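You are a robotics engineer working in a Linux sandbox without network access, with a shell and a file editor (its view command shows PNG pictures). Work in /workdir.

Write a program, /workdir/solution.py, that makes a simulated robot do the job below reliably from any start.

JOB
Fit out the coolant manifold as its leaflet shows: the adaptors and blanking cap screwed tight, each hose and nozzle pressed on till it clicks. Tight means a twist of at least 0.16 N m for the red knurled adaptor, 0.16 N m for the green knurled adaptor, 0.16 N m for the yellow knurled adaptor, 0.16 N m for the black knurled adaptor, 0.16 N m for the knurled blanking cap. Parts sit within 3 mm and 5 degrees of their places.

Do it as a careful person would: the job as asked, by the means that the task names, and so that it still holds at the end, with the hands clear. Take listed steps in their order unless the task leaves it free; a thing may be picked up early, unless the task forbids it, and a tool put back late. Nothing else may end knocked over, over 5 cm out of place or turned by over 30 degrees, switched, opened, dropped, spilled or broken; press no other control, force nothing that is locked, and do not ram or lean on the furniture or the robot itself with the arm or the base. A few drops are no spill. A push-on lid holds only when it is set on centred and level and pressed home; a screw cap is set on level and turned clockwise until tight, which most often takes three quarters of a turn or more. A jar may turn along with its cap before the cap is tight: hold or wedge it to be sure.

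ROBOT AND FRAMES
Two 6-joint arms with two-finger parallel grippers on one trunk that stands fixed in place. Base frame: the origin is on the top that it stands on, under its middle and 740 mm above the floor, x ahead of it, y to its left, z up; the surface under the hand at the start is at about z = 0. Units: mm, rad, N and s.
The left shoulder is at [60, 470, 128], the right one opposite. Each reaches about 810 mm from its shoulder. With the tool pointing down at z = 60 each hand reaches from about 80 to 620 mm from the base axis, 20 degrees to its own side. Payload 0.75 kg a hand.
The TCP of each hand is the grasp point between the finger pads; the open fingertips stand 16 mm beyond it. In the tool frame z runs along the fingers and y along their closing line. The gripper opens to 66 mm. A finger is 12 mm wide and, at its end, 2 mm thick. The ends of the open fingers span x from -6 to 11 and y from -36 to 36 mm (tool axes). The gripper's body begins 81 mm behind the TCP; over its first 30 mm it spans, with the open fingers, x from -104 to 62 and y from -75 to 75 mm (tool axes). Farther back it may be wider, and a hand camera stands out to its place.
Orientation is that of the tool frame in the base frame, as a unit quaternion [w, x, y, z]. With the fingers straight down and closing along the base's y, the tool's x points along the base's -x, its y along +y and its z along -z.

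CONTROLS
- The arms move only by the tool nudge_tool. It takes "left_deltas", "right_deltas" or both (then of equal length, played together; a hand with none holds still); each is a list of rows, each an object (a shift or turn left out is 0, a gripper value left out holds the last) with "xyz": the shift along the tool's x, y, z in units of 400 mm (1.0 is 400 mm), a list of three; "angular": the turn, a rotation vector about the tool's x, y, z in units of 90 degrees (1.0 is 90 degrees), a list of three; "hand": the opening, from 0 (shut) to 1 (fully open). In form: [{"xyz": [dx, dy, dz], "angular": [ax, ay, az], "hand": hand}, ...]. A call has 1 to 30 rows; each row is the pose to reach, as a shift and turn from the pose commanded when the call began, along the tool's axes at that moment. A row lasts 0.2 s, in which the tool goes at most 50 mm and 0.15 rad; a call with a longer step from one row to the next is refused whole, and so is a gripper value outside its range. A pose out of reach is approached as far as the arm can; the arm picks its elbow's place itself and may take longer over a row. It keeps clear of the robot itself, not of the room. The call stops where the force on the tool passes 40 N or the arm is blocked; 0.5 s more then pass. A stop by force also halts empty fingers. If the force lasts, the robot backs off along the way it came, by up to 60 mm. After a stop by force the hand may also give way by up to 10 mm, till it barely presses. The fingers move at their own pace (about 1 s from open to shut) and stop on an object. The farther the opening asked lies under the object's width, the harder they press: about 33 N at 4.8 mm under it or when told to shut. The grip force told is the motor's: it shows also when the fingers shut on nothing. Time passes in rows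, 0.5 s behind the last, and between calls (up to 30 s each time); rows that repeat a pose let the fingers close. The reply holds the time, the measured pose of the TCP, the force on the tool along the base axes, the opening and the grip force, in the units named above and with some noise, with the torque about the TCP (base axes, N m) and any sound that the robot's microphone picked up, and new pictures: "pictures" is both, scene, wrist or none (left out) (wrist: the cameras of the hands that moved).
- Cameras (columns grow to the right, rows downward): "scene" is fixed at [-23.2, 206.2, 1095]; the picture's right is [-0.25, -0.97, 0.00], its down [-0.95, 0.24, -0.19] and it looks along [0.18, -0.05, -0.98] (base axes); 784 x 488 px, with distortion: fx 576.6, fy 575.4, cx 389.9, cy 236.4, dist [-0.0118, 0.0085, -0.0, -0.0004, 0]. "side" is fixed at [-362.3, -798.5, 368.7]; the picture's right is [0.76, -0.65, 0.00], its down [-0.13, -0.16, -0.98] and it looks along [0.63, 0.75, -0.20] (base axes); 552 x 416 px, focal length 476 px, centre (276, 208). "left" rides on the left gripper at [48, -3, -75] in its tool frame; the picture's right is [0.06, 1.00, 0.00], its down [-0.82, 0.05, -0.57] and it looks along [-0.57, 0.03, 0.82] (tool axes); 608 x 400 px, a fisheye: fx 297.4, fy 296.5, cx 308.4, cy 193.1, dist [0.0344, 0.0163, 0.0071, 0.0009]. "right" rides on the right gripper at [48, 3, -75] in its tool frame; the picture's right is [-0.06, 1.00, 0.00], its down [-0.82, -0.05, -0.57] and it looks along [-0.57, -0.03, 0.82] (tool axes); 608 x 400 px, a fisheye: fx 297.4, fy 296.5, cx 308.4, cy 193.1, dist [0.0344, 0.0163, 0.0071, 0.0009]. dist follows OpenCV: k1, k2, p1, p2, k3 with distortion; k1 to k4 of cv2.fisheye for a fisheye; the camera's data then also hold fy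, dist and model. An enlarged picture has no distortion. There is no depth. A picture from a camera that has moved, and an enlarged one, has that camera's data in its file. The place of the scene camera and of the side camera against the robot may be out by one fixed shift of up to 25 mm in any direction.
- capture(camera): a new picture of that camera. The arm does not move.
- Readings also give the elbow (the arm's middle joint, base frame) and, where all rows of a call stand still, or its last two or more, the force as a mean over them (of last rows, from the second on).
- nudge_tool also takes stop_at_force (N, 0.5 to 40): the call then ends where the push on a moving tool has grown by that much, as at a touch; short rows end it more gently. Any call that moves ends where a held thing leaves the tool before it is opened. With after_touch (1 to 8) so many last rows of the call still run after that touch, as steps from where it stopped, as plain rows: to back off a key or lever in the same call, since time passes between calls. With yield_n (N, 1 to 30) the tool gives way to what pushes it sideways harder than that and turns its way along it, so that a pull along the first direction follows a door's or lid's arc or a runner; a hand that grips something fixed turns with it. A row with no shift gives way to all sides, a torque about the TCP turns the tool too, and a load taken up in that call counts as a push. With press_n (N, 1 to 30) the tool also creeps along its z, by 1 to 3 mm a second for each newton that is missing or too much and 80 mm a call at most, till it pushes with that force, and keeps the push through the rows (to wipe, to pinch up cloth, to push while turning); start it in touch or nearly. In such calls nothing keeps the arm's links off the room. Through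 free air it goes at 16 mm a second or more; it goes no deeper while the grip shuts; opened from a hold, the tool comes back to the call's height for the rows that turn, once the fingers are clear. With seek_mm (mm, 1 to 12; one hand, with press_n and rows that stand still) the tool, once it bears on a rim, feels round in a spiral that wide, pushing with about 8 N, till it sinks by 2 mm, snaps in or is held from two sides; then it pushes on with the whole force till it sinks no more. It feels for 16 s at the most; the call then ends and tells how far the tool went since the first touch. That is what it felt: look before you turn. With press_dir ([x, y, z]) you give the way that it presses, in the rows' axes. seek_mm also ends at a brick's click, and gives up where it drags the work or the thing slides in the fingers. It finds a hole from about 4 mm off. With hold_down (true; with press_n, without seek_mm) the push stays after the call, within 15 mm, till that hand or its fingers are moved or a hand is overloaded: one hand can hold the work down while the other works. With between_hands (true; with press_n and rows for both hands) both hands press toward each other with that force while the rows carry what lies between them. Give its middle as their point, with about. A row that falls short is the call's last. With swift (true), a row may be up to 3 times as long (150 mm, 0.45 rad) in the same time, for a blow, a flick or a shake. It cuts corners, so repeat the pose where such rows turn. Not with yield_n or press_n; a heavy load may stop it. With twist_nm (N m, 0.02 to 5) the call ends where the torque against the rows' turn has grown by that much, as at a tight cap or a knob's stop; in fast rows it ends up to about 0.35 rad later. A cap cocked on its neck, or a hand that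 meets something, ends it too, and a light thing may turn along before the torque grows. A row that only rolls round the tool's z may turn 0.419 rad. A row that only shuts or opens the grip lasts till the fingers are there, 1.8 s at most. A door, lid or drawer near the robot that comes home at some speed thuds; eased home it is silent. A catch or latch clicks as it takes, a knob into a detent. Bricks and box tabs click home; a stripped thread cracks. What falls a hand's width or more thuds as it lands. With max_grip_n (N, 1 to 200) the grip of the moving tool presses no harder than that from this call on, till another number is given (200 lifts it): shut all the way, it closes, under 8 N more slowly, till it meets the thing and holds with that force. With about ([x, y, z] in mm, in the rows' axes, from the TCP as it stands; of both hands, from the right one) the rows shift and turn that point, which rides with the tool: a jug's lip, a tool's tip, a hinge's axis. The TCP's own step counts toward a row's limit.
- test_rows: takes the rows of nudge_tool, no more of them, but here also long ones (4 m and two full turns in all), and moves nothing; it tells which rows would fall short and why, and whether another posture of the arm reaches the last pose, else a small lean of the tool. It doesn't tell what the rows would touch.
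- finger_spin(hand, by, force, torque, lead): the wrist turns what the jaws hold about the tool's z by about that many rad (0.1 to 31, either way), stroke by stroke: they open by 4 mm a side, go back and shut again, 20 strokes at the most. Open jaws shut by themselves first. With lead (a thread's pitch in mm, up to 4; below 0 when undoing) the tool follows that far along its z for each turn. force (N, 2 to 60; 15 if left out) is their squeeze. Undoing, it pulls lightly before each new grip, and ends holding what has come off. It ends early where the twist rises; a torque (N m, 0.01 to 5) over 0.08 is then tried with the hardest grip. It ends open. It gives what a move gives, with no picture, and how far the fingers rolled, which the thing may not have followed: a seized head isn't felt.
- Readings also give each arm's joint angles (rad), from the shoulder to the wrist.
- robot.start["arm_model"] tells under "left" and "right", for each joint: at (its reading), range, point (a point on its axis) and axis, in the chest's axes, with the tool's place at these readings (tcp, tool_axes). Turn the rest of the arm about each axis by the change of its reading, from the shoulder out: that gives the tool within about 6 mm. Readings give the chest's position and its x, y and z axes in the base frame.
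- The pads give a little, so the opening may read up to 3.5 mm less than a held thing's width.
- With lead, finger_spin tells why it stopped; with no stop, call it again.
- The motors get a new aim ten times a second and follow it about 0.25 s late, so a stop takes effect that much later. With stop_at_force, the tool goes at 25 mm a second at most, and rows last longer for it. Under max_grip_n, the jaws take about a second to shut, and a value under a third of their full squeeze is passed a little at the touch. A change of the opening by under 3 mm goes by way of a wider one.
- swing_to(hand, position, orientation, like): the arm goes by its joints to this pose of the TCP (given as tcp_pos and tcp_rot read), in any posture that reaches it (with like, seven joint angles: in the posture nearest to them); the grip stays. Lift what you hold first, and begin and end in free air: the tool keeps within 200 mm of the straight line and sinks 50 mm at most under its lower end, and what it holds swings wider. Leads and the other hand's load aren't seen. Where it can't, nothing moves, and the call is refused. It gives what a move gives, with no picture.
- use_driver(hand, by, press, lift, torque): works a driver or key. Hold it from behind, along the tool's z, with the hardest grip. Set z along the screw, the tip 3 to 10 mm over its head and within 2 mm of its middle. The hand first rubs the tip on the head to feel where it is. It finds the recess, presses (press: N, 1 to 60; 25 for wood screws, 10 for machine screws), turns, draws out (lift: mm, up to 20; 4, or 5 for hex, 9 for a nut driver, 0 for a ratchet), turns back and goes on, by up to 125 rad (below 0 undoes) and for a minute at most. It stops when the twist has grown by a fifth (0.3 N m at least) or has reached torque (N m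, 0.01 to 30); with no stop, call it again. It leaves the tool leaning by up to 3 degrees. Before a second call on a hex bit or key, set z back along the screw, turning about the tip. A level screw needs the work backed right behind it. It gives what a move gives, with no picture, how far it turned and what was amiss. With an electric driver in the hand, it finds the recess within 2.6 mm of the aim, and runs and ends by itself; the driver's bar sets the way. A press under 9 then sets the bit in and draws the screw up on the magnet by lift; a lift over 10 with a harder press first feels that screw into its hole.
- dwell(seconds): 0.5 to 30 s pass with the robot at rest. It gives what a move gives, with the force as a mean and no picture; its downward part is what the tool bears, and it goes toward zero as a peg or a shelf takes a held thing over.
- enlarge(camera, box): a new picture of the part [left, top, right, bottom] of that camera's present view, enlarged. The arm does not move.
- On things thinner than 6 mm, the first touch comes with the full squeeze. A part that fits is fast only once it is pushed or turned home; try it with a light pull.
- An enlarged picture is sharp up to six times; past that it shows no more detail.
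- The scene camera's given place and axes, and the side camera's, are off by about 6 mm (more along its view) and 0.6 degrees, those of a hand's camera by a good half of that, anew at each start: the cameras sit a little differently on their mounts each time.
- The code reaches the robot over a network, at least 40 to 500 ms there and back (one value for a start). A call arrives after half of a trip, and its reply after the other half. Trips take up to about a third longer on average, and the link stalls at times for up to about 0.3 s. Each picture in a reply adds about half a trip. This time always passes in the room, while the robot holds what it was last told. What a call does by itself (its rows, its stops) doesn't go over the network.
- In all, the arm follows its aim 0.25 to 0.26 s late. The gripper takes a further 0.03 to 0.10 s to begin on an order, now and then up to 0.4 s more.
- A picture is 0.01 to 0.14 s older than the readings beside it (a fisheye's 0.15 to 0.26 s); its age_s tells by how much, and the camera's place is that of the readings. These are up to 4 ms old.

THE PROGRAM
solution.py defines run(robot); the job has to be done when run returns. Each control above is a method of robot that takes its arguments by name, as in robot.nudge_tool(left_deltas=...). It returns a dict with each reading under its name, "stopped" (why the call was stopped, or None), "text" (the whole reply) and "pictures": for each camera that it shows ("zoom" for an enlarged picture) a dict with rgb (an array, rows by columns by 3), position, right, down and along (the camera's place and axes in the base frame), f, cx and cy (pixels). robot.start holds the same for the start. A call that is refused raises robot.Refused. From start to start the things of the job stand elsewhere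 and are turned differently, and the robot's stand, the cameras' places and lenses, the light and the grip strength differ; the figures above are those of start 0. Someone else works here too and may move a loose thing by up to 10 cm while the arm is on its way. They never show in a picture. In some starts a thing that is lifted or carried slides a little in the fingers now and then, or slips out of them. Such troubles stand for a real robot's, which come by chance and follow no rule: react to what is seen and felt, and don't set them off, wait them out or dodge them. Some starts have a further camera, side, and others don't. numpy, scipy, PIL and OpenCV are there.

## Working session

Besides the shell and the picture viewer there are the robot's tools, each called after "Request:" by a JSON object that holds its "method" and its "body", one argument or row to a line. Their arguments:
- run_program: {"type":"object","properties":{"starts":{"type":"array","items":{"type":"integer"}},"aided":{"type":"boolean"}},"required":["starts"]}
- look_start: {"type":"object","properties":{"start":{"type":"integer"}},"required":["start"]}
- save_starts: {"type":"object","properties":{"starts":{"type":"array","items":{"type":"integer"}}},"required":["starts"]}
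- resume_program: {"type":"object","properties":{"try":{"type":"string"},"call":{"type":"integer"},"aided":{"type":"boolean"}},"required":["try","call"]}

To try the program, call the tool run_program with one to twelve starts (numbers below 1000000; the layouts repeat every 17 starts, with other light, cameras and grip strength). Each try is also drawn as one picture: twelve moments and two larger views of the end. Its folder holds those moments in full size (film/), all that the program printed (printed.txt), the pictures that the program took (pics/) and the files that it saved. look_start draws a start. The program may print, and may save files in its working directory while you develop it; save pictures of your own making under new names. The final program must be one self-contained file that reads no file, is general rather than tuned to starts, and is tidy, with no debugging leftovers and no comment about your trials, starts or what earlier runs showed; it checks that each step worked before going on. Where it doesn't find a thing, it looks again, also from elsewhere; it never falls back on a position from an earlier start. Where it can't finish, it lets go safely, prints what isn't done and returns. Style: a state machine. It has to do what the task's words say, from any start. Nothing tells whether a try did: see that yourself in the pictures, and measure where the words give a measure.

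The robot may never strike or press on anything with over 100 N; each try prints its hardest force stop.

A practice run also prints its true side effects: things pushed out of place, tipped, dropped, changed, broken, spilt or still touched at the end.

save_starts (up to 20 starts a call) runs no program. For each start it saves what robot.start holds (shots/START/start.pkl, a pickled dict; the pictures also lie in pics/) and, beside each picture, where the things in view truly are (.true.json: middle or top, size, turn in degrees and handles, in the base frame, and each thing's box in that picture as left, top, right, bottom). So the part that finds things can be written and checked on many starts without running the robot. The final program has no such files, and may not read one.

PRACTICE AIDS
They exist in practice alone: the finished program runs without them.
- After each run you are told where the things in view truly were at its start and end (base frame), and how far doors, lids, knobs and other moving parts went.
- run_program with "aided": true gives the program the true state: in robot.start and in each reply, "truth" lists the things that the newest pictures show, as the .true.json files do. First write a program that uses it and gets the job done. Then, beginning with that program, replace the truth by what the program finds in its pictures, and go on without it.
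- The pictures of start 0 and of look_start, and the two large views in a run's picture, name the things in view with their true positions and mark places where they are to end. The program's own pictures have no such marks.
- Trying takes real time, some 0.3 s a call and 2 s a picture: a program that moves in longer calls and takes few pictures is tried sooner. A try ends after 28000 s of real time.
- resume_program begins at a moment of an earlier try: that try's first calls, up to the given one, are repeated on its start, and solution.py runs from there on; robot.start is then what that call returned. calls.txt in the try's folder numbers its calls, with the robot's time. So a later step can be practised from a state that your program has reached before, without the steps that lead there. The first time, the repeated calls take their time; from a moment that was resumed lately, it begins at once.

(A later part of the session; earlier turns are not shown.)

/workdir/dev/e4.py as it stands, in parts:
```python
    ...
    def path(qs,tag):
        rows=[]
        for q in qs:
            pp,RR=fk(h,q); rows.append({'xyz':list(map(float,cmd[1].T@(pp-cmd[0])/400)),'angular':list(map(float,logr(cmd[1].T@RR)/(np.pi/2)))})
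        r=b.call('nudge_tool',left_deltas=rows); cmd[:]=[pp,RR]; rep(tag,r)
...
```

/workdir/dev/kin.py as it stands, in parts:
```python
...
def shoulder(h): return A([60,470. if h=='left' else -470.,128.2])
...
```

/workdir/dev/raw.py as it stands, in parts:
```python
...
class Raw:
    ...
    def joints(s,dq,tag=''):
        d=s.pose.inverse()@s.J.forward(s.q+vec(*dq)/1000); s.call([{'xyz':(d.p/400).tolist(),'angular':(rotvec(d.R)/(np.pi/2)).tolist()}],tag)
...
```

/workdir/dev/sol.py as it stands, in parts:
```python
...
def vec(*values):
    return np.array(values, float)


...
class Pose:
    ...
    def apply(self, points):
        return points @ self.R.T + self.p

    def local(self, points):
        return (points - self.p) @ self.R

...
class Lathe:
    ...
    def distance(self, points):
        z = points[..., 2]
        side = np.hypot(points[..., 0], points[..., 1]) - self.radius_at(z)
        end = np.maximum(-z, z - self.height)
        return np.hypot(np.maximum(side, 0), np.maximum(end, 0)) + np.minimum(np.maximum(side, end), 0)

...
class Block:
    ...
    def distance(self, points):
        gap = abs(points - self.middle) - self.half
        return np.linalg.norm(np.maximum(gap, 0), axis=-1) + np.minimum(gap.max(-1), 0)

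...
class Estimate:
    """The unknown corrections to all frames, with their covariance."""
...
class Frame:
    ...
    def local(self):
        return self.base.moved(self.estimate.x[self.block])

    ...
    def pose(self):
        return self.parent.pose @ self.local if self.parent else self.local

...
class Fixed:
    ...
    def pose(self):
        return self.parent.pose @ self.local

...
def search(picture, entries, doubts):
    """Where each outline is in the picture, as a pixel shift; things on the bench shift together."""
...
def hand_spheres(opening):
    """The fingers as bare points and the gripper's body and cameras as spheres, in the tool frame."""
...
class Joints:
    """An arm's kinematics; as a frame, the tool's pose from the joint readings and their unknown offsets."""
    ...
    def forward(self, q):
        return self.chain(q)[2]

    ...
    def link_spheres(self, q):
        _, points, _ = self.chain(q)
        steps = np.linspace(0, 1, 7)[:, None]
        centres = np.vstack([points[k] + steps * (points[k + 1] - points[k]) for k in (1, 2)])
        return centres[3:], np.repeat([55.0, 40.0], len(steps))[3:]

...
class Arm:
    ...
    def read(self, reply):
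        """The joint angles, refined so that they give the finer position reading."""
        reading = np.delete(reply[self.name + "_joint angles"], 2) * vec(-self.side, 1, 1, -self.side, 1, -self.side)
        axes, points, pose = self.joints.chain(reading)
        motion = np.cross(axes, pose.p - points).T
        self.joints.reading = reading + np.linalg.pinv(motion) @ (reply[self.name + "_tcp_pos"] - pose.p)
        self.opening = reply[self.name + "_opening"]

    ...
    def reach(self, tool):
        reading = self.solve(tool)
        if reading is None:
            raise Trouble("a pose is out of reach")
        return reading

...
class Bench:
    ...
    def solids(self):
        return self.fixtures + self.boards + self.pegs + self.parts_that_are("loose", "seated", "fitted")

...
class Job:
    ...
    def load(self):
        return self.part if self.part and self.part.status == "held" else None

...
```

```bash
cd /workdir; grep -n -m1 "SCREW green" runs/031_start35/log.txt; awk '/SEAT green/{p=1} p{print; n++} n>34{exit}' runs/031_start35/log.txt | cut -c1-190; python3 - <<'P'
import pickle,numpy as np,re
np.set_printoptions(precision=2,suppress=True,linewidth=200)
L=open('/workdir/runs/031_start35/log.txt').read(); a=int(re.search(r'\[(\d+) \d+\] SCREW green',L).group(1)); b=int(re.search(r'\[(\d+) \d+\] TROUBLE',L).group(1))
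for n,h,kw,r in pickle.load(open('/workdir/runs/031_start35/moves.pkl','rb')):
    if a<=n<=b and ('twist_nm' in kw): print(n,len(kw[h+'_deltas']),np.array(r[h+'_tcp_pos']),np.array(r[h+'_force']),np.array(r[h+'_ft_torque']),r[h+'_opening'],r[h+'_joint angles'][-1],(r['stopped'] or '')[:60])
P
```

```text
54:[147 238] SCREW green adaptor
[127 220] SEAT green adaptor
[129 223]   settle2 n2 [ 0.2 -2.1 26.4] -> [ 0.4 -0.2  1.8] ax0.4
[130 223]   look v0.56 s0.83 inhand [ 0.8  0.  19. ] d[ 0. -0. -0.] ax[ 0.9 -0. ] err[-0.6  0.2  0.7] tilt 2.4/1 z84 
[135 228]   settle0.6 n5 [ 1.1 -0.5  4.8] -> [0.2 0.5 0.8] ax0.5
[144 234]   lower n9 [-0.6  0.2  5. ] ax0.5 [22.6 19.8 13.7 10.6  6.1  5.1  5.1  5.   5.   5. ]
[146 238] VERIFY green adaptor
[147 238]   look v1.00 s0.94 err[-0.6  0.7  1.4] tilt 0.6/0 z62 
[147 238] SCREW green adaptor
[151 247]   settle1.5 n1 [ 0.7 -1.4  1.7] -> [ 0.2 -0.9  1.9] ax0.2
[152 247]   look v1.00 s0.92 err[-0.4  0.1  0.4] tilt 0.3/0 z62 
[154 251]   settle0.9 n2 [ 0.3 -0.8 54. ] -> [0.1 0.  2. ] ax0.1
[160 262]   settle0.9 n2 [-1.   1.2 -1.3] -> [ 0.2 -0.7 -1.5] ax0.2
[166 273]   settle0.9 n2 [ 0.8 -1.3 -3.2] -> [-0.4  0.4 -4.1] ax0.2
[171 285]    reply stopped in row 6 (left hand): the arm was blocked (hand on something outsid 
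[171 285] TROUBLE stopped in row 6 (left hand): the arm was blocked (hand on something outside); the commanded pose is now the measured one
[171 285] PRINT screw, green adaptor: stopped in row 6 (left hand): the arm was blocked (hand on something outside); the commanded pose is now the measured one
[171 285] RECOVER green adaptor
[172 287] SURVEY 
[210 356]  found [('long hose', 'loose', 0.89, 89)]
[210 356] CHOOSE  real 639
[210 356] SCREW green adaptor
[216 401]   settle1.5 n2 [4.1 1.1 2.2] -> [-0.7 -0.8 -0.3] ax0.1
[217 401]   look v1.00 s0.93 err[-0.1 -0.   0.6] tilt 0.1/0 z58 
[222 406]   settle0.9 n5 [-0.4 -1.3 51.1] -> [-0.5  0.4 -0.9] ax0.1
[224 411]    reply stopped in row 13 (left hand): the torque grew by the amount asked; the com 
[228 417]   settle0.9 n2 [-1.4 -2.  -2.7] -> [-0.7  0.2 -2.4] ax0.5
[230 420]    reply stopped in row 6 (left hand): the torque grew by the amount asked; the comm 
[233 426]    reply stopped in row 4 (left hand): the force on the tool passed its limit at 45  
[233 426] TROUBLE stopped in row 4 (left hand): the force on the tool passed its limit at 45 N (the readings are from after the stop); the commanded pose is now the measured one
[233 426] PRINT screw, green adaptor: stopped in row 4 (left hand): the force on the tool passed its limit at 45 N (the readings are from after the stop); the commanded pose is now the measu
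[233 426] RECOVER green adaptor
[234 428] SURVEY 
[272 497]  found [('long hose', 'loose', 0.89, 89)]
[272 497] CHOOSE  real 824
[272 497] SCREW green adaptor
156 15 [335.4  71.7  61.1] [-0.8  0.4  3. ] [0.05 0.06 0.04] 24.8 -2.594 
162 15 [336.4  71.3  57.2] [-1.7  3.1  7.5] [0.17 0.23 0.04] 24.5 -2.583 
168 15 [334.7  71.8  52.2] [-2.3  3.9  1.2] [-0.26  0.05  0.05] 24.5 -2.588 
```

```bash
cd /workdir; grep -B4 -A6 "TROUBLE" runs/031_start42/log.txt | cut -c1-200; grep -B9 -A9 "TROUBLE" runs/031_start39/log.txt | grep -v -E "PRINT|settle"| cut -c1-200 | head -42
```

```text
[758 1195] CHOOSE  real 1438
[758 1195]  plan stub nozzle right at [ 484.1 -294.1   -0.3] tilt 0 lean -0 h 10 open 41.5 cost 0.2 0.2 fit
[758 1195] APPROACH stub nozzle
[760 1205]    reply stopped in row 14 (right hand): the force on the tool passed its limit at 4 
[760 1205] TROUBLE stopped in row 14 (right hand): the force on the tool passed its limit at 40 N (the readings are from after the stop); the commanded pose is now the measured one
[760 1205] PRINT approach, stub nozzle: stopped in row 14 (right hand): the force on the tool passed its limit at 40 N (the readings are from after the stop); the commanded pose is now the measured on
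[760 1205] RECOVER stub nozzle
[762 1209] SURVEY 
[799 1284]  found []
[799 1284] CHOOSE  real 1527
[799 1284]  plan stub nozzle right at [ 484.9 -292.1   -0.1] tilt 0 lean -0 h 10 open 41.5 cost 0.2 0.2 fit
[799 1284] APPROACH stub nozzle
[802 1302]   settle1.5 n1 [ 2.  -2.4 -1.6] -> [ 1.  -0.7 -1.5] ax0.4
[803 1302]   look v1.00 s0.00 err[-64.7  46.8   0.2] tilt 0.1/0 z12 
[803 1302] TROUBLE the stub nozzle isn't where it was
[803 1302] PRINT approach, stub nozzle: the stub nozzle isn't where it was
[803 1302] RECOVER stub nozzle
[804 1305] SURVEY 
[841 1380]  found []
[841 1380] CHOOSE  real 1624
[841 1380]  plan stub nozzle right at [ 550.2 -338.2   -0.1] tilt 0 lean -0 h 10 open 41.5 cost 0.2 0.2 fit
[206 355] APPROACH blanking cap
[210 362]   look v1.00 s0.65 err[-0.7  0.4 -0.6] tilt 0.5/0 z9 
[212 364]   look v1.00 s0.63 err[-0.6  0.4 -0.6] tilt 0.6/0 z9 
[212 364] GRASP blanking cap
[219 371]   lower n7 [-0.1  1.4 -2.4] ax0.2 [18.  13.5  9.6  7.2  5.7  4.2  1.6 -2.4]
[223 377]    reply stopped in row 8 (left hand): the held thing left the tool; the commanded p 
[223 377] TROUBLE stopped in row 8 (left hand): the held thing left the tool; the commanded pose is now the measured one
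[223 377] RECOVER blanking cap
[225 382] SURVEY 
[262 453]  found [('stub nozzle', 'loose', 0.94, 116)]
[262 453] CHOOSE  real 733
[262 453]  plan blanking cap left at [171.9 208.1  -0.7] tilt 0 lean -0 h 10 open 46.0 cost 0.2 0.0 fit
[262 453] APPROACH blanking cap
[267 493]   look v1.00 s0.56 err[-0.6  0.7 -0.7] tilt 0.5/0 z9 
--
[806 1261]   look v1.00 s0.76 err[ 2.1 -2.9 -1.3] tilt 113.0/113 z11 
[806 1261] GRASP stub nozzle
[807 1262]    reply  right hand out of reach, approached as far as the arm can: row 1 (row 1: the arm would meet the robot's body; short by 5.0 mm and 0.017 rad)
[808 1263]    reply  right hand out of reach, approached as far as the arm can: row 1 (row 1: the arm would meet the robot's body; short by 5.0 mm and 0.017 rad)
[809 1264]   lower n3 [-2.7  0.3 30. ] ax0.5 [29.6 29.3 29.3 30. ]
[810 1265]    reply  right hand out of reach, approached as far as the arm can: row 1 (row 1: the arm would meet the robot's body; short by 4.0 mm and 0.017 rad)
[811 1266]    reply  right hand out of reach, approached as far as the arm can: row 1 (row 1: the arm would meet the robot's body; short by 5.0 mm and 0.017 rad)
[812 1267]   lower n3 [-2.5  0.9 29.7] ax0.6 [30.  29.5 29.5 29.7]
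[812 1267] TROUBLE the fingers met something
[812 1267] RECOVER stub nozzle
[813 1270] SURVEY 
[850 1345]  found [('stub nozzle', 'loose', 0.86, 107)]
[850 1345] CHOOSE  real 1591
[850 1345]  plan stub nozzle right at [ 181.5 -299.9   13.7] tilt 107 lean 60 h 10 open 41.5 cost 1.8 2.7 ('bench', array([ 167.5, -300. ,    2.2]), 12)
[850 1345] APPROACH stub nozzle
[855 1363]   look v1.00 s0.64 err[-0.5 -1.9 -0.8] tilt 107.1/113 z11 
--
[958 1503] SET_DOWN cone nozzle
[966 1512]   lower n7 [ 1.3 -1.5  5.5] ax0.4 [17.8 11.5  6.6  6.1  5.8  5.4  5.4  5.4]
[969 1516]   look v1.00 s0.97 err[-0.6 -1.1  0.1] tilt 0.0/0 z18 
[969 1516] CHOOSE  real 1745
[969 1516]  plan cone nozzle left at [201.8 -31.4   0. ] tilt 0 lean -0 h 10 open 41.5 cost 0.2 0.2 fit
[969 1516] APPROACH cone nozzle
[976 1533]   look v1.00 s0.00 err[-74.5  22.    0.1] tilt 0.0/0 z18 
[976 1533] TROUBLE the cone nozzle isn't where it was
[976 1533] RECOVER cone nozzle
[977 1536] SURVEY 
```

```bash
cd /workdir; grep -h " turned" runs/03*/log.txt | awk '{print $NF}' | sort -n | uniq -c | tr '\n' ' '; grep -c "out of reach" runs/03*/log.txt | tr '\n' ' '; cat > /tmp/c.py <<'P'
import sys,re,glob,pickle; sys.path.insert(0,'/workdir/dev')
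import spy; from sol import *
def q_of(h,r):
    side=1 if h=='left' else -1
    return np.delete(r[h+'_joint angles'],2)*vec(-side,1,1,-side,1,-side),Joints(Estimate(),vec(60,470*side,128.2))
rows=[]
for f in glob.glob('runs/03*/log.txt'):
    bad={int(m.group(1)):m.group(2) for m in re.finditer(r'\[(\d+) \d+\] +reply +\w+ hand out of reach.*?\(row \d+: (.*?);',open(f).read())}
    for n,h,kw,r in pickle.load(open(f[:-7]+'moves.pkl','rb')):
        q,J=q_of(h,r); t=J.forward(q); c,rad=hand_spheres(round(r[h+'_opening'])); c=t.apply(c); d=np.linalg.norm(c[:,:2]-J.shoulder[:2],axis=1)-rad; k=d.argmin(); e=np.linalg.norm(c[:,:2],axis=1)-rad
        rows.append((round(d[k]),round(c[k,2]),round(e.min()),f[5:17],n,bad.get(n,''),q.round(2).tolist()))
rows.sort()
print('\n'.join(map(str,[r for r in rows if r[5]][::2][:8]))); print(); print('\n'.join(map(str,[r for r in rows if not r[5]][:12:3])))
print(min(r[2] for r in rows))
for n,h,kw,r in pickle.load(open('runs/031_start42/moves.pkl','rb')):
    if 757<=n<=762: print(n,h,len(kw[h+'_deltas']),np.array(r[h+'_tcp_pos']),np.array(r[h+'_force']),np.array(r[h+'_ft_torque']),r[h+'_opening'],q_of(h,r)[0].round(2).tolist())
job,truth=spy.load('runs/031_start42/state0758.gz'); b=job.bench
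for n,h,kw,r in pickle.load(open('runs/031_start42/moves.pkl','rb')):
    if n==760:
        a=b.arms[h=='right']; q=q_of(h,r)[0]; t=a.joints.forward(q+a.joints.offsets); c,rad=hand_spheres(34); l,lr=a.joints.link_spheres(q+a.joints.offsets); C=np.vstack([t.apply(c),l]); R=np.r_[rad,lr]
        print(sorted((round((s.shape.distance(s.pose.local(C))-R).min()),getattr(s,'name',None) or s.pose.p.round().tolist()) for s in b.solids() if (s.shape.distance(s.pose.local(C))-R).min()<90))
P
python3 /tmp/c.py
```

```text
      4 18.7       9 18.8       9 18.9       9 19.0      10 19.1       6 19.2       2 19.3       4 19.4       2 19.5       2 20.9 runs/030_start0/log.txt:0 runs/030_start11/log.txt:0 runs/030_start2/log.txt:0 runs/030_start3/log.txt:0 runs/030_start4/log.txt:0 runs/030_start7/log.txt:0 runs/031_start35/log.txt:0 runs/031_start39/log.txt:7 runs/031_start42/log.txt:0 runs/031_start43/log.txt:0 runs/031_start44/log.txt:0 runs/031_start45/log.txt:0 (97, 90, 235, '031_start39/', 810, "the arm would meet the robot's body", [1.87, -0.06, 2.71, -0.97, 1.15, 2.57])
(97, 91, 234, '031_start39/', 800, "the arm would meet the robot's body", [1.88, -0.07, 2.7, -0.96, 1.15, 2.56])
(97, 91, 234, '031_start39/', 807, "the arm would meet the robot's body", [1.88, -0.06, 2.7, -0.96, 1.15, 2.56])
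(98, 91, 234, '031_start39/', 799, "the arm would meet the robot's body", [1.88, -0.07, 2.7, -0.96, 1.15, 2.56])

(94, 135, 233, '030_start0/l', 175, '', [-1.38, -0.45, 2.7, 0.02, 0.87, -0.13])
(96, 110, 235, '031_start39/', 796, '', [1.88, -0.15, 2.69, -0.92, 1.22, 2.46])
(96, 130, 273, '030_start11/', 243, '', [-1.14, -0.43, 2.7, 0.02, 0.83, -0.1])
(96, 134, 274, '030_start11/', 241, '', [-1.14, -0.46, 2.7, 0.02, 0.84, -0.09])
51
757 left 15 [335.6  69.9 199.7] [ 0.1 -1.4 -3. ] [-0.1 -0.1 -0. ] 33.6 [-1.18, 0.46, 1.12, 0.55, 1.63, -1.72]
759 left 19 [262.9 453.8 303.4] [ 5.5 -0.9  3.6] [ 0.  -0.1  0. ] 33.6 [-0.11, -0.49, 1.78, 0.03, 1.83, -0.15]
760 right 14 [ 490.9 -297.   123. ] [4.7 1.5 2.7] [-0.3 -0.1  0.1] 33.3 [0.37, 0.33, 1.48, 0.02, 1.24, 0.09]
761 right 2 [ 491.4 -298.1  123. ] [6.5 2.1 4.5] [-0.2  0.1  0.1] 40.3 [0.37, 0.33, 1.48, 0.02, 1.24, 0.1]
762 right 10 [ 489.2 -298.8  197.3] [ 1.1  0.9 -2.9] [ 0.  -0.2 -0. ] 40.3 [0.37, 0.28, 1.3, 0.02, 1.46, 0.1]
[(78, 'stub nozzle'), (79, [570.0, 12.0, -18.0])]
```

```bash
cd /workdir; ls; wc -l src/*.py; cat dev/build.sh; cat solution.py
```

```text
benches
dev
pics
runs
shots
solution.py
src
start0
v
  122 src/10_geometry.py
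  242 src/20_shapes.py
  338 src/30_model.py
  301 src/40_arm.py
  314 src/50_bench.py
  243 src/60_plan.py
  408 src/70_job.py
 1968 total
#!/bin/sh
# joins src/*.py into dev/sol.py ; with "final" also into solution.py
cd /workdir; python3 - <<'P'
import glob
open('dev/sol.py','w').write('\n\n\n'.join(open(f).read().strip('\n') for f in sorted(glob.glob('src/*.py')))+'\n')
P
[ "$1" = final ] && cp dev/sol.py solution.py; true
import sys; sys.path.insert(0,'/workdir/dev'); import spy, sol
def run(robot):
    spy.run(robot, stop=lambda job,n: job.troubles>=5)
```

```bash
cd /workdir; cat src/70_job.py
```

```text
# ---------------------------------------------------------------- the job

# Views of the bench for each hand's camera: x, y, z, yaw and pitch in degrees.
TOURS = {
    "left": [(230, 330, 190, 0, 0), (360, 300, 190, -30, 10), (300, 170, 190, -90, 0),
             (230, 90, 180, 0, 5), (380, 110, 170, -170, 0), (170, 170, 190, -110, 0)],
    "right": [(200, -250, 240, 0, 0), (330, -170, 210, 10, 10), (280, -130, 190, 90, 0),
              (230, -50, 180, 0, 5), (370, -110, 170, 170, 0), (170, -150, 190, 110, 0)],
}
TWIST, STROKE = 0.2, 5.2
MISS_SHIFTS = [(0, 0), (0, 0), (2.2, 0), (-2.2, 0), (0, 2.2), (0, -2.2), (4, 0), (-4, 0)]
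MOST_TRIES, MOST_SEARCHES, MOST_TROUBLES = 8, 2, 40

State = enum.Enum("State", "SURVEY CHOOSE REPRESS APPROACH GRASP CARRY SET_DOWN SEAT SNAP SCREW VERIFY RECOVER "
                           "FINISH DONE")


def support(picture, part):
    """How much of a part's outline should be in a picture, and the share of this that is there."""
    seen = Sighting(picture, part.shape, part.pose, part)
    return (len(seen.points) / seen.whole * min(seen.scale, 1), seen.support()) if seen else (0.0, 0.0)


class Job:
    """The state machine; each state is the method of its name, which returns the next state."""

    def __init__(self, robot):
        self.link = Link(robot)
        self.bench = Bench(self.link)
        self.arm = self.part = self.pick = self.put = None
        self.parked, self.troubles, self.troubles_in_hand = set(), 0, 0
        self.clicks_before, self.last_column, self.suspects, self.unclicked = 0, 0, None, 0

    def run(self):
        state = State.SURVEY
        while state is not State.DONE:
            try:
                state = getattr(self, state.name.lower())()
            except Trouble as trouble:
                print(f"{state.name.lower()}, {self.part.name if self.part else 'no part'}: {trouble}")
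                self.troubles += 1
                state = (State.DONE if state is State.FINISH else
                         State.RECOVER if self.troubles < MOST_TROUBLES else State.FINISH)
        for part in self.bench.parts.values():
            if part.status != "fitted":
                print(f"Not done: the {part.name} is {part.status}, not fitted.")
        if self.unclicked + max(self.open_joints, 0):
            print("Not done: a hose or a nozzle is in its place, but wasn't heard to click on for good.")

    # ---- what the states share

    @property
    def load(self):
        return self.part if self.part and self.part.status == "held" else None

    @property
    def clicked_on(self):
        return [part for part in self.bench.parts_that_are("fitted") if part.level]

    @property
    def open_joints(self):
        """How many of the hoses and nozzles in place have popped off their carriers again."""
        return len(self.clicked_on) - self.link.clicks + self.link.pops

    def shoot(self, camera):
        return self.link.call("capture", camera=camera)["pictures"][camera]

    def route(self, arm, goal):
        load = self.load.local.apply(self.load.shape.skin) if self.load and arm is self.arm else NO_LOAD
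        return Planner(self.bench).route(arm, arm.joints.reading, goal, arm.opening, load)

    def park(self, arm):
        if arm in self.parked:
            return
        rest, start = arm.reach(tool_down(vec(270, 450 * arm.side, 300), 0)), arm.joints.reading
        blind = [arm.raised(start, max(300 - arm.tool.pose.p[2], 0)), rest]
        arm.travel(self.bench.manifold and self.route(arm, rest) or blind)
        self.parked.add(arm)

    def go(self, arm, tool):
        """Bring one hand to a pose through free air, with the other one parked."""
        for other in self.bench.arms:
            if other is not arm:
                self.park(other)
        self.arm, goal = arm, arm.reach(tool)
        route = self.route(arm, goal)
        if route is None:
            self.park(arm)
            route = self.route(arm, goal)
        if route is None:
            raise Trouble("there is no clear way")
        self.parked.discard(arm)
        arm.travel(route)

    def look(self):
        picture = self.arm.picture(self.shoot(self.arm.name))
        self.bench.absorb(picture)
        return picture

    def look_at_load(self):
        """Find the part in the fingers, where it may have slid or swung."""
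        arm, part = self.arm, self.part
        if arm.opening < 6:
            raise Trouble("it has left the fingers")
        slide = np.r_[arm.tool.pose.R[2] * (X + Z), 0, 0, 0]
        swing = 1.5 * DEG * np.r_[np.cross(Y, part.local.p - CONTACT), Y]
        for doubt in (1, 5):
            self.bench.estimate.loosen(part.block, doubt * np.array([slide, swing]))
            self.bench.estimate.loosen(part.block, doubt * spread(0.1, (0.3, 0.3, 0)))
            if support(self.look(), part)[1] > 0.45:
                return
        raise Trouble("it can't be made out in the fingers")

    def scene_shots(self):
        """The scene camera's picture, and enlargements that cover the work area."""
        shot = self.shoot("scene")
        corners = Lens(shot).project(camera_pose(shot).local(grid((30, 600), (-480, 450), [0])))
        size = np.array(shot["rgb"].shape[1::-1])
        tile = size * 3 // 8
        low = np.clip(corners.min(0), 0, size - tile)
        high = np.clip(corners.max(0) - tile, low, size - tile)
        counts = np.ceil((high - low) / (tile - 6)).astype(int) + 1
        origins = grid(*map(np.linspace, low, high, counts)).astype(int)
        boxes = np.hstack([origins, origins + tile]).tolist()
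        return [shot] + [self.link.call("enlarge", camera="scene", box=box)["pictures"]["zoom"] for box in boxes]

    def tour(self, arm, extra_yaw):
        """Pictures from all over one arm's side of the bench; a view that is in the way is taken from higher up."""
        pictures = []
        self.arm = arm
        arm.grip(FULL_OPENING)
        for *place, yaw, pitch in TOURS[arm.name]:
            planner = Planner(self.bench)
            for rise in (0, 50, 100):
                tool = tool_down(vec(*place) + Z * rise, yaw * DEG + extra_yaw, pitch * DEG)
                reading = arm.solve(tool, 0.05)
                if reading is not None and planner.clearance(arm, reading, FULL_OPENING)[0] > 22:
                    self.go(arm, tool)
                    pictures.append(self.look())
                    break
        return pictures

    def release(self, rise):
        """Let go of the part and draw the hand up off it."""
        self.arm.grip(loose_opening(self.part))
        self.arm.lift(max(rise, self.bench.top(self.part) + 34 - self.arm.tool.pose.p[2]))

    # ---- the states

    def survey(self):
        """Look over the whole bench, calibrate on what is seen, and find every part that isn't fitted."""
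        bench = self.bench
        for arm in bench.arms:
            self.park(arm)
        top = bench.scene_picture(self.scene_shots())
        if bench.manifold is None:
            if not bench.find_fixtures(top):
                raise Trouble("the manifold isn't in view")
            bench.absorb(top)
            bench.find_parts([top], (RED, GREEN, ORANGE))
        bench.absorb(top)
        extra_yaw = 0.6 * max(part.searches for part in bench.parts.values() if part.status != "fitted")
        pictures = [top] + [picture for arm in bench.arms for picture in self.tour(arm, extra_yaw * arm.side)]
        bench.refit(pictures)
        for part in bench.parts_that_are("loose"):
            part.status = "lost"
        bench.find_parts(pictures)
        bench.refit(pictures)
        for part in bench.parts.values():
            part.searches = part.searches + 1 if part.status == "lost" else 0
        return State.CHOOSE

    def choose(self):
        """Take the leaflet's steps in order, the lowest part first, and clear away what is in the way."""
        bench, planner = self.bench, Planner(self.bench)
        self.part, self.troubles_in_hand = None, 0
        if any(part.searches < MOST_SEARCHES for part in bench.parts_that_are("lost")):
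            return State.SURVEY
        if self.open_joints > 0 and self.suspects != []:
            return State.REPRESS
        self.unclicked += max(self.open_joints, 0)
        self.link.pops -= self.open_joints
        self.suspects = None
        movable = [part for part in bench.parts_that_are("loose", "seated") if part.tries < MOST_TRIES]
        due = [part for part in movable if bench.is_due(part)]
        if not due:
            return State.FINISH
        part = min(due, key=lambda part: (part.level, part.tries // 4, bench.seat_pose(part).p[2] // 8,
                                          part.shape.height * (part.level == 1), planner.fitter(part).name))
        if part.status == "seated":
            part.tries += 1
            self.part, self.pick = part, planner.regrip(part) if part.level else None
            self.put = self.pick
            return State.APPROACH if self.pick else State.CHOOSE if part.level else State.SCREW
        others = sorted((other for other in movable if other is not part and other.status == "loose"),
                        key=lambda other: np.linalg.norm(other.middle - part.middle))
        early = [other for other in others if other.tries < 2 and planner.gets_hemmed_in(other)]
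        in_the_way = planner.in_the_way(part) if part.level == 0 else []
        neighbours = [other for other in others if np.linalg.norm(other.middle - part.middle) < 90]
        for candidate in early + ([other for other in others if other in in_the_way] if in_the_way
                                  else [part] + neighbours):
            self.pick, self.put = planner.plan(candidate, aside=candidate is not part)
            if self.pick:
                self.part = candidate
                candidate.tries += 1
                return State.APPROACH
        part.tries += 1
        return State.CHOOSE

    def repress(self):
        """Something has popped off: press the parts of the stack last worked on, and then those next to it."""
        if self.suspects is None:
            near = sorted((part for part in self.clicked_on if abs(part.column - self.last_column) <= 1),
                          key=lambda part: (part.column != self.last_column, -part.level))
            own_hose = [part for part in near if part.column == self.last_column and part.level == 1]
            self.suspects = own_hose * 2 * (self.open_joints == 1) + near + own_hose * 3
        part = self.suspects.pop(0)
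        self.pick = self.put = Planner(self.bench).regrip(part) if part.status == "fitted" else None
        if not self.pick:
            return State.CHOOSE
        self.part = part
        return State.APPROACH

    def approach(self):
        """Come down over the part, looking on the way whether everything is still where it was."""
        arm, part, pick = self.pick.arm, self.part, self.pick
        self.go(arm, pick.start)
        arm.grip(pick.opening)
        for near in (False, True):
            tool = tool_for(pick.tool, pick.local, part.pose)
            arm.settle(arm.above(tool, 18) if near else tool.shifted(Z * pick.rise), 1.5)
            self.bench.estimate.loosen(part.block, spread((1, 1, 0), 0))
            picture = self.look()
            for other in self.bench.parts_that_are("loose"):
                visible, share = support(picture, other)
                if share < 0.25 and visible > 0.7 or other is part and share < 0.4 and visible > 0.2:
                    raise Trouble(f"the {other.name} isn't where it was")
        return State.GRASP

    def grasp(self):
        arm, part, pick = self.arm, self.part, self.pick
        tool = tool_for(pick.tool, pick.local, part.pose)
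        if all(arm.lower(tool) > 3 for _ in range(2)):
            raise Trouble("the fingers met something")
        arm.settle(tool, 0.7)
        arm.grip(0)
        if not pick.hold.width - 6 < arm.opening < 2 * part.shape.radius + 3:
            raise Trouble("the fingers didn't close on it")
        self.clicks_before = self.link.clicks
        if part.status != "loose":
            return State.SNAP
        local = arm.tool.pose.inverse() @ part.pose
        lean = np.arctan2(local.axis[0], local.axis[2])
        part.place(Pose(local.p * (X + Z), turn(Y * lean)), spread((0.7, 0.3, 0.6), (0.7, 1, 0)), arm.tool)
        part.status = "held"
        arm.lift(pick.rise)
        self.look_at_load()
        return State.CARRY

    def carry(self):
        """Take the part to its carrier if this grip allows that, else to an open place on the bench."""
        arm, part, planner = self.arm, self.part, Planner(self.bench)
        self.put = (self.put.onto_carrier and self.troubles_in_hand == 0 and planner.fit(arm, part, part.local)
                    or planner.set_down(arm, part, part.local))
        if not self.put:
            raise Trouble("there is no place for it")
        self.go(arm, self.put.start)
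        self.look_at_load()
        return State.SEAT if self.put.onto_carrier else State.SET_DOWN

    def set_down(self):
        arm, part, put = self.arm, self.part, self.put
        tool = tool_for(put.tool, part.local, put.target)
        arm.settle(arm.above(tool, 14), 4)
        arm.lower(tool.shifted(-Z * 6), unsteered=np.inf)
        pose = part.pose
        upright = angle(pose.axis, Z) < 45 * DEG
        self.bench.set_down(part, Pose(pose.p * (X + Y)) if upright else pose, 4)
        self.release(put.rise)
        if support(self.look(), part)[1] < 0.4:
            raise Trouble("it didn't stay where it was set down")
        return State.CHOOSE

    def seat(self):
        """Lower the part over its carrier; if it stays up on the rim, lift it, look again and aim beside."""
        arm, part, put = self.arm, self.part, self.put

        def tool(height, shift=(0, 0)):
            seat = Pose(self.bench.seat_pose(part).p)
            sideways = np.cross(Z, put.tool.R[:, 1]) * shift[0] + put.tool.R[:, 1] * shift[1]
            return tool_for(put.tool, part.local, seat).shifted(Z * height + sideways)

        def lower(shift):
            return arm.lower(tool(-4, shift), part.local.p, unsteered=part.overlap + 4) - 4

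        self.last_column = part.column
        arm.settle(tool(put.rise), 3)
        for shift in MISS_SHIFTS:
            arm.settle(arm.above(tool(0), part.overlap + 14), 2)
            self.look_at_load()
            arm.settle(arm.above(tool(0, shift), part.overlap + 12), 0.6, part.local.p)
            if lower(shift) < 0.6 * part.overlap or self.link.clicks > self.clicks_before:
                break
            low = arm.tool.pose.p[2]
            arm.lift(27)
            if part.level == 0 and arm.tool.pose.p[2] < low + 13:  # the thread holds it already
                lower(shift)
                break
        else:
            raise Trouble("it won't go over its carrier")
        if part.level:
            return State.SNAP
        self.bench.set_on(part)
        self.release(put.rise)
        return State.VERIFY

    def snap(self):
        """Press the part down till it clicks."""
        arm, part = self.arm, self.part
        for force in (8, 12, 17):
            if self.link.clicks == self.clicks_before:
                arm.nudge([{}] * 10, press_n=force, press_dir=(arm.tool.pose.R.T @ -Z).tolist())
        if self.load and self.link.clicks == self.clicks_before:
            arm.lift(45)
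            raise Trouble("it didn't click on")
        arm.relax()
        self.bench.fit_on(part)
        self.release(self.put.rise)
        return State.VERIFY

    def screw(self):
        """Turn the part down its thread stroke by stroke, until the twist stops the hand."""
        part, arm = self.part, Planner(self.bench).fitter(self.part)
        port = self.bench.carrier(part)

        def tool(height):
            pose = tool_down(port.pose.apply(Z * (PORT.height - part.overlap + height)), 0)
            roll = arm.joints.inverse(pose)[5] - arm.joints.offsets[5]
            return pose @ Pose(np.zeros(3), turn(Z * (-STROKE / 2 - roll)))

        self.go(arm, tool(68))
        arm.grip(loose_opening(part) + 4)
        arm.settle(tool(68), 1.5)
        self.look()
        stops = 0
        while part.turned < 2 * THREAD_TURN:
            arm.settle(tool(17 - THREAD_LENGTH * min(part.turned / THREAD_TURN, 1)), 0.9)
            arm.grip(0)
            if not 20 < arm.opening < 29:
                raise Trouble("the fingers didn't close on it")
            before = arm.joints.reading[5]
            stopped = arm.roll(STROKE, press_n=3, twist_nm=TWIST)["stopped"]
            part.turned += arm.joints.reading[5] - before
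            if stopped and "torque" not in stopped:
                raise Trouble(stopped)
            arm.grip(loose_opening(part))
            stops = stops + 1 if stopped else 0
            if stops >= (1 if part.turned > 0.85 * THREAD_TURN else 3):
                self.bench.fit_on(part)
                self.release(48)
                return State.VERIFY
            arm.roll(before - arm.joints.reading[5])
        raise Trouble("it doesn't get tight")

    def verify(self):
        """See the part stand on its carrier, with the hand off it."""
        part = self.part
        visible, share = support(self.look(), part)
        if visible > 0.2 and share < 0.35:
            part.status = "lost"
            raise Trouble("it isn't on its carrier")
        return State.SCREW if part.status == "seated" else State.CHOOSE

    def recover(self):
        """Set a held part down; otherwise free the hand and look over the bench again."""
        arm, part = self.arm, self.part
        if arm and arm not in self.parked:
            if self.load and arm.opening > 6 and self.troubles_in_hand < 3:
                self.troubles_in_hand += 1
                arm.lift(20)
                return State.CARRY
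            self.let_go()
            arm.lift(70)
        if part and part.status != "fitted":
            part.place(part.pose, spread(3, 2))
            part.status = "lost"
        self.part = None
        return State.SURVEY

    def let_go(self):
        """Open the fingers, after lowering what they hold onto whatever is beneath it."""
        arm = self.arm
        if self.load and arm.opening > 6:
            arm.lower(arm.tool.pose.shifted(-Z * (self.load.pose.apply(self.load.shape.skin)[:, 2].min() + 3)))
        if arm.opening < 34:
            arm.grip(40)

    def finish(self):
        if self.arm and self.arm not in self.parked:
            self.let_go()
            self.arm.lift(40)
        for arm in self.bench.arms:
            self.park(arm)
        return State.DONE


def run(robot):
    Job(robot).run()
```

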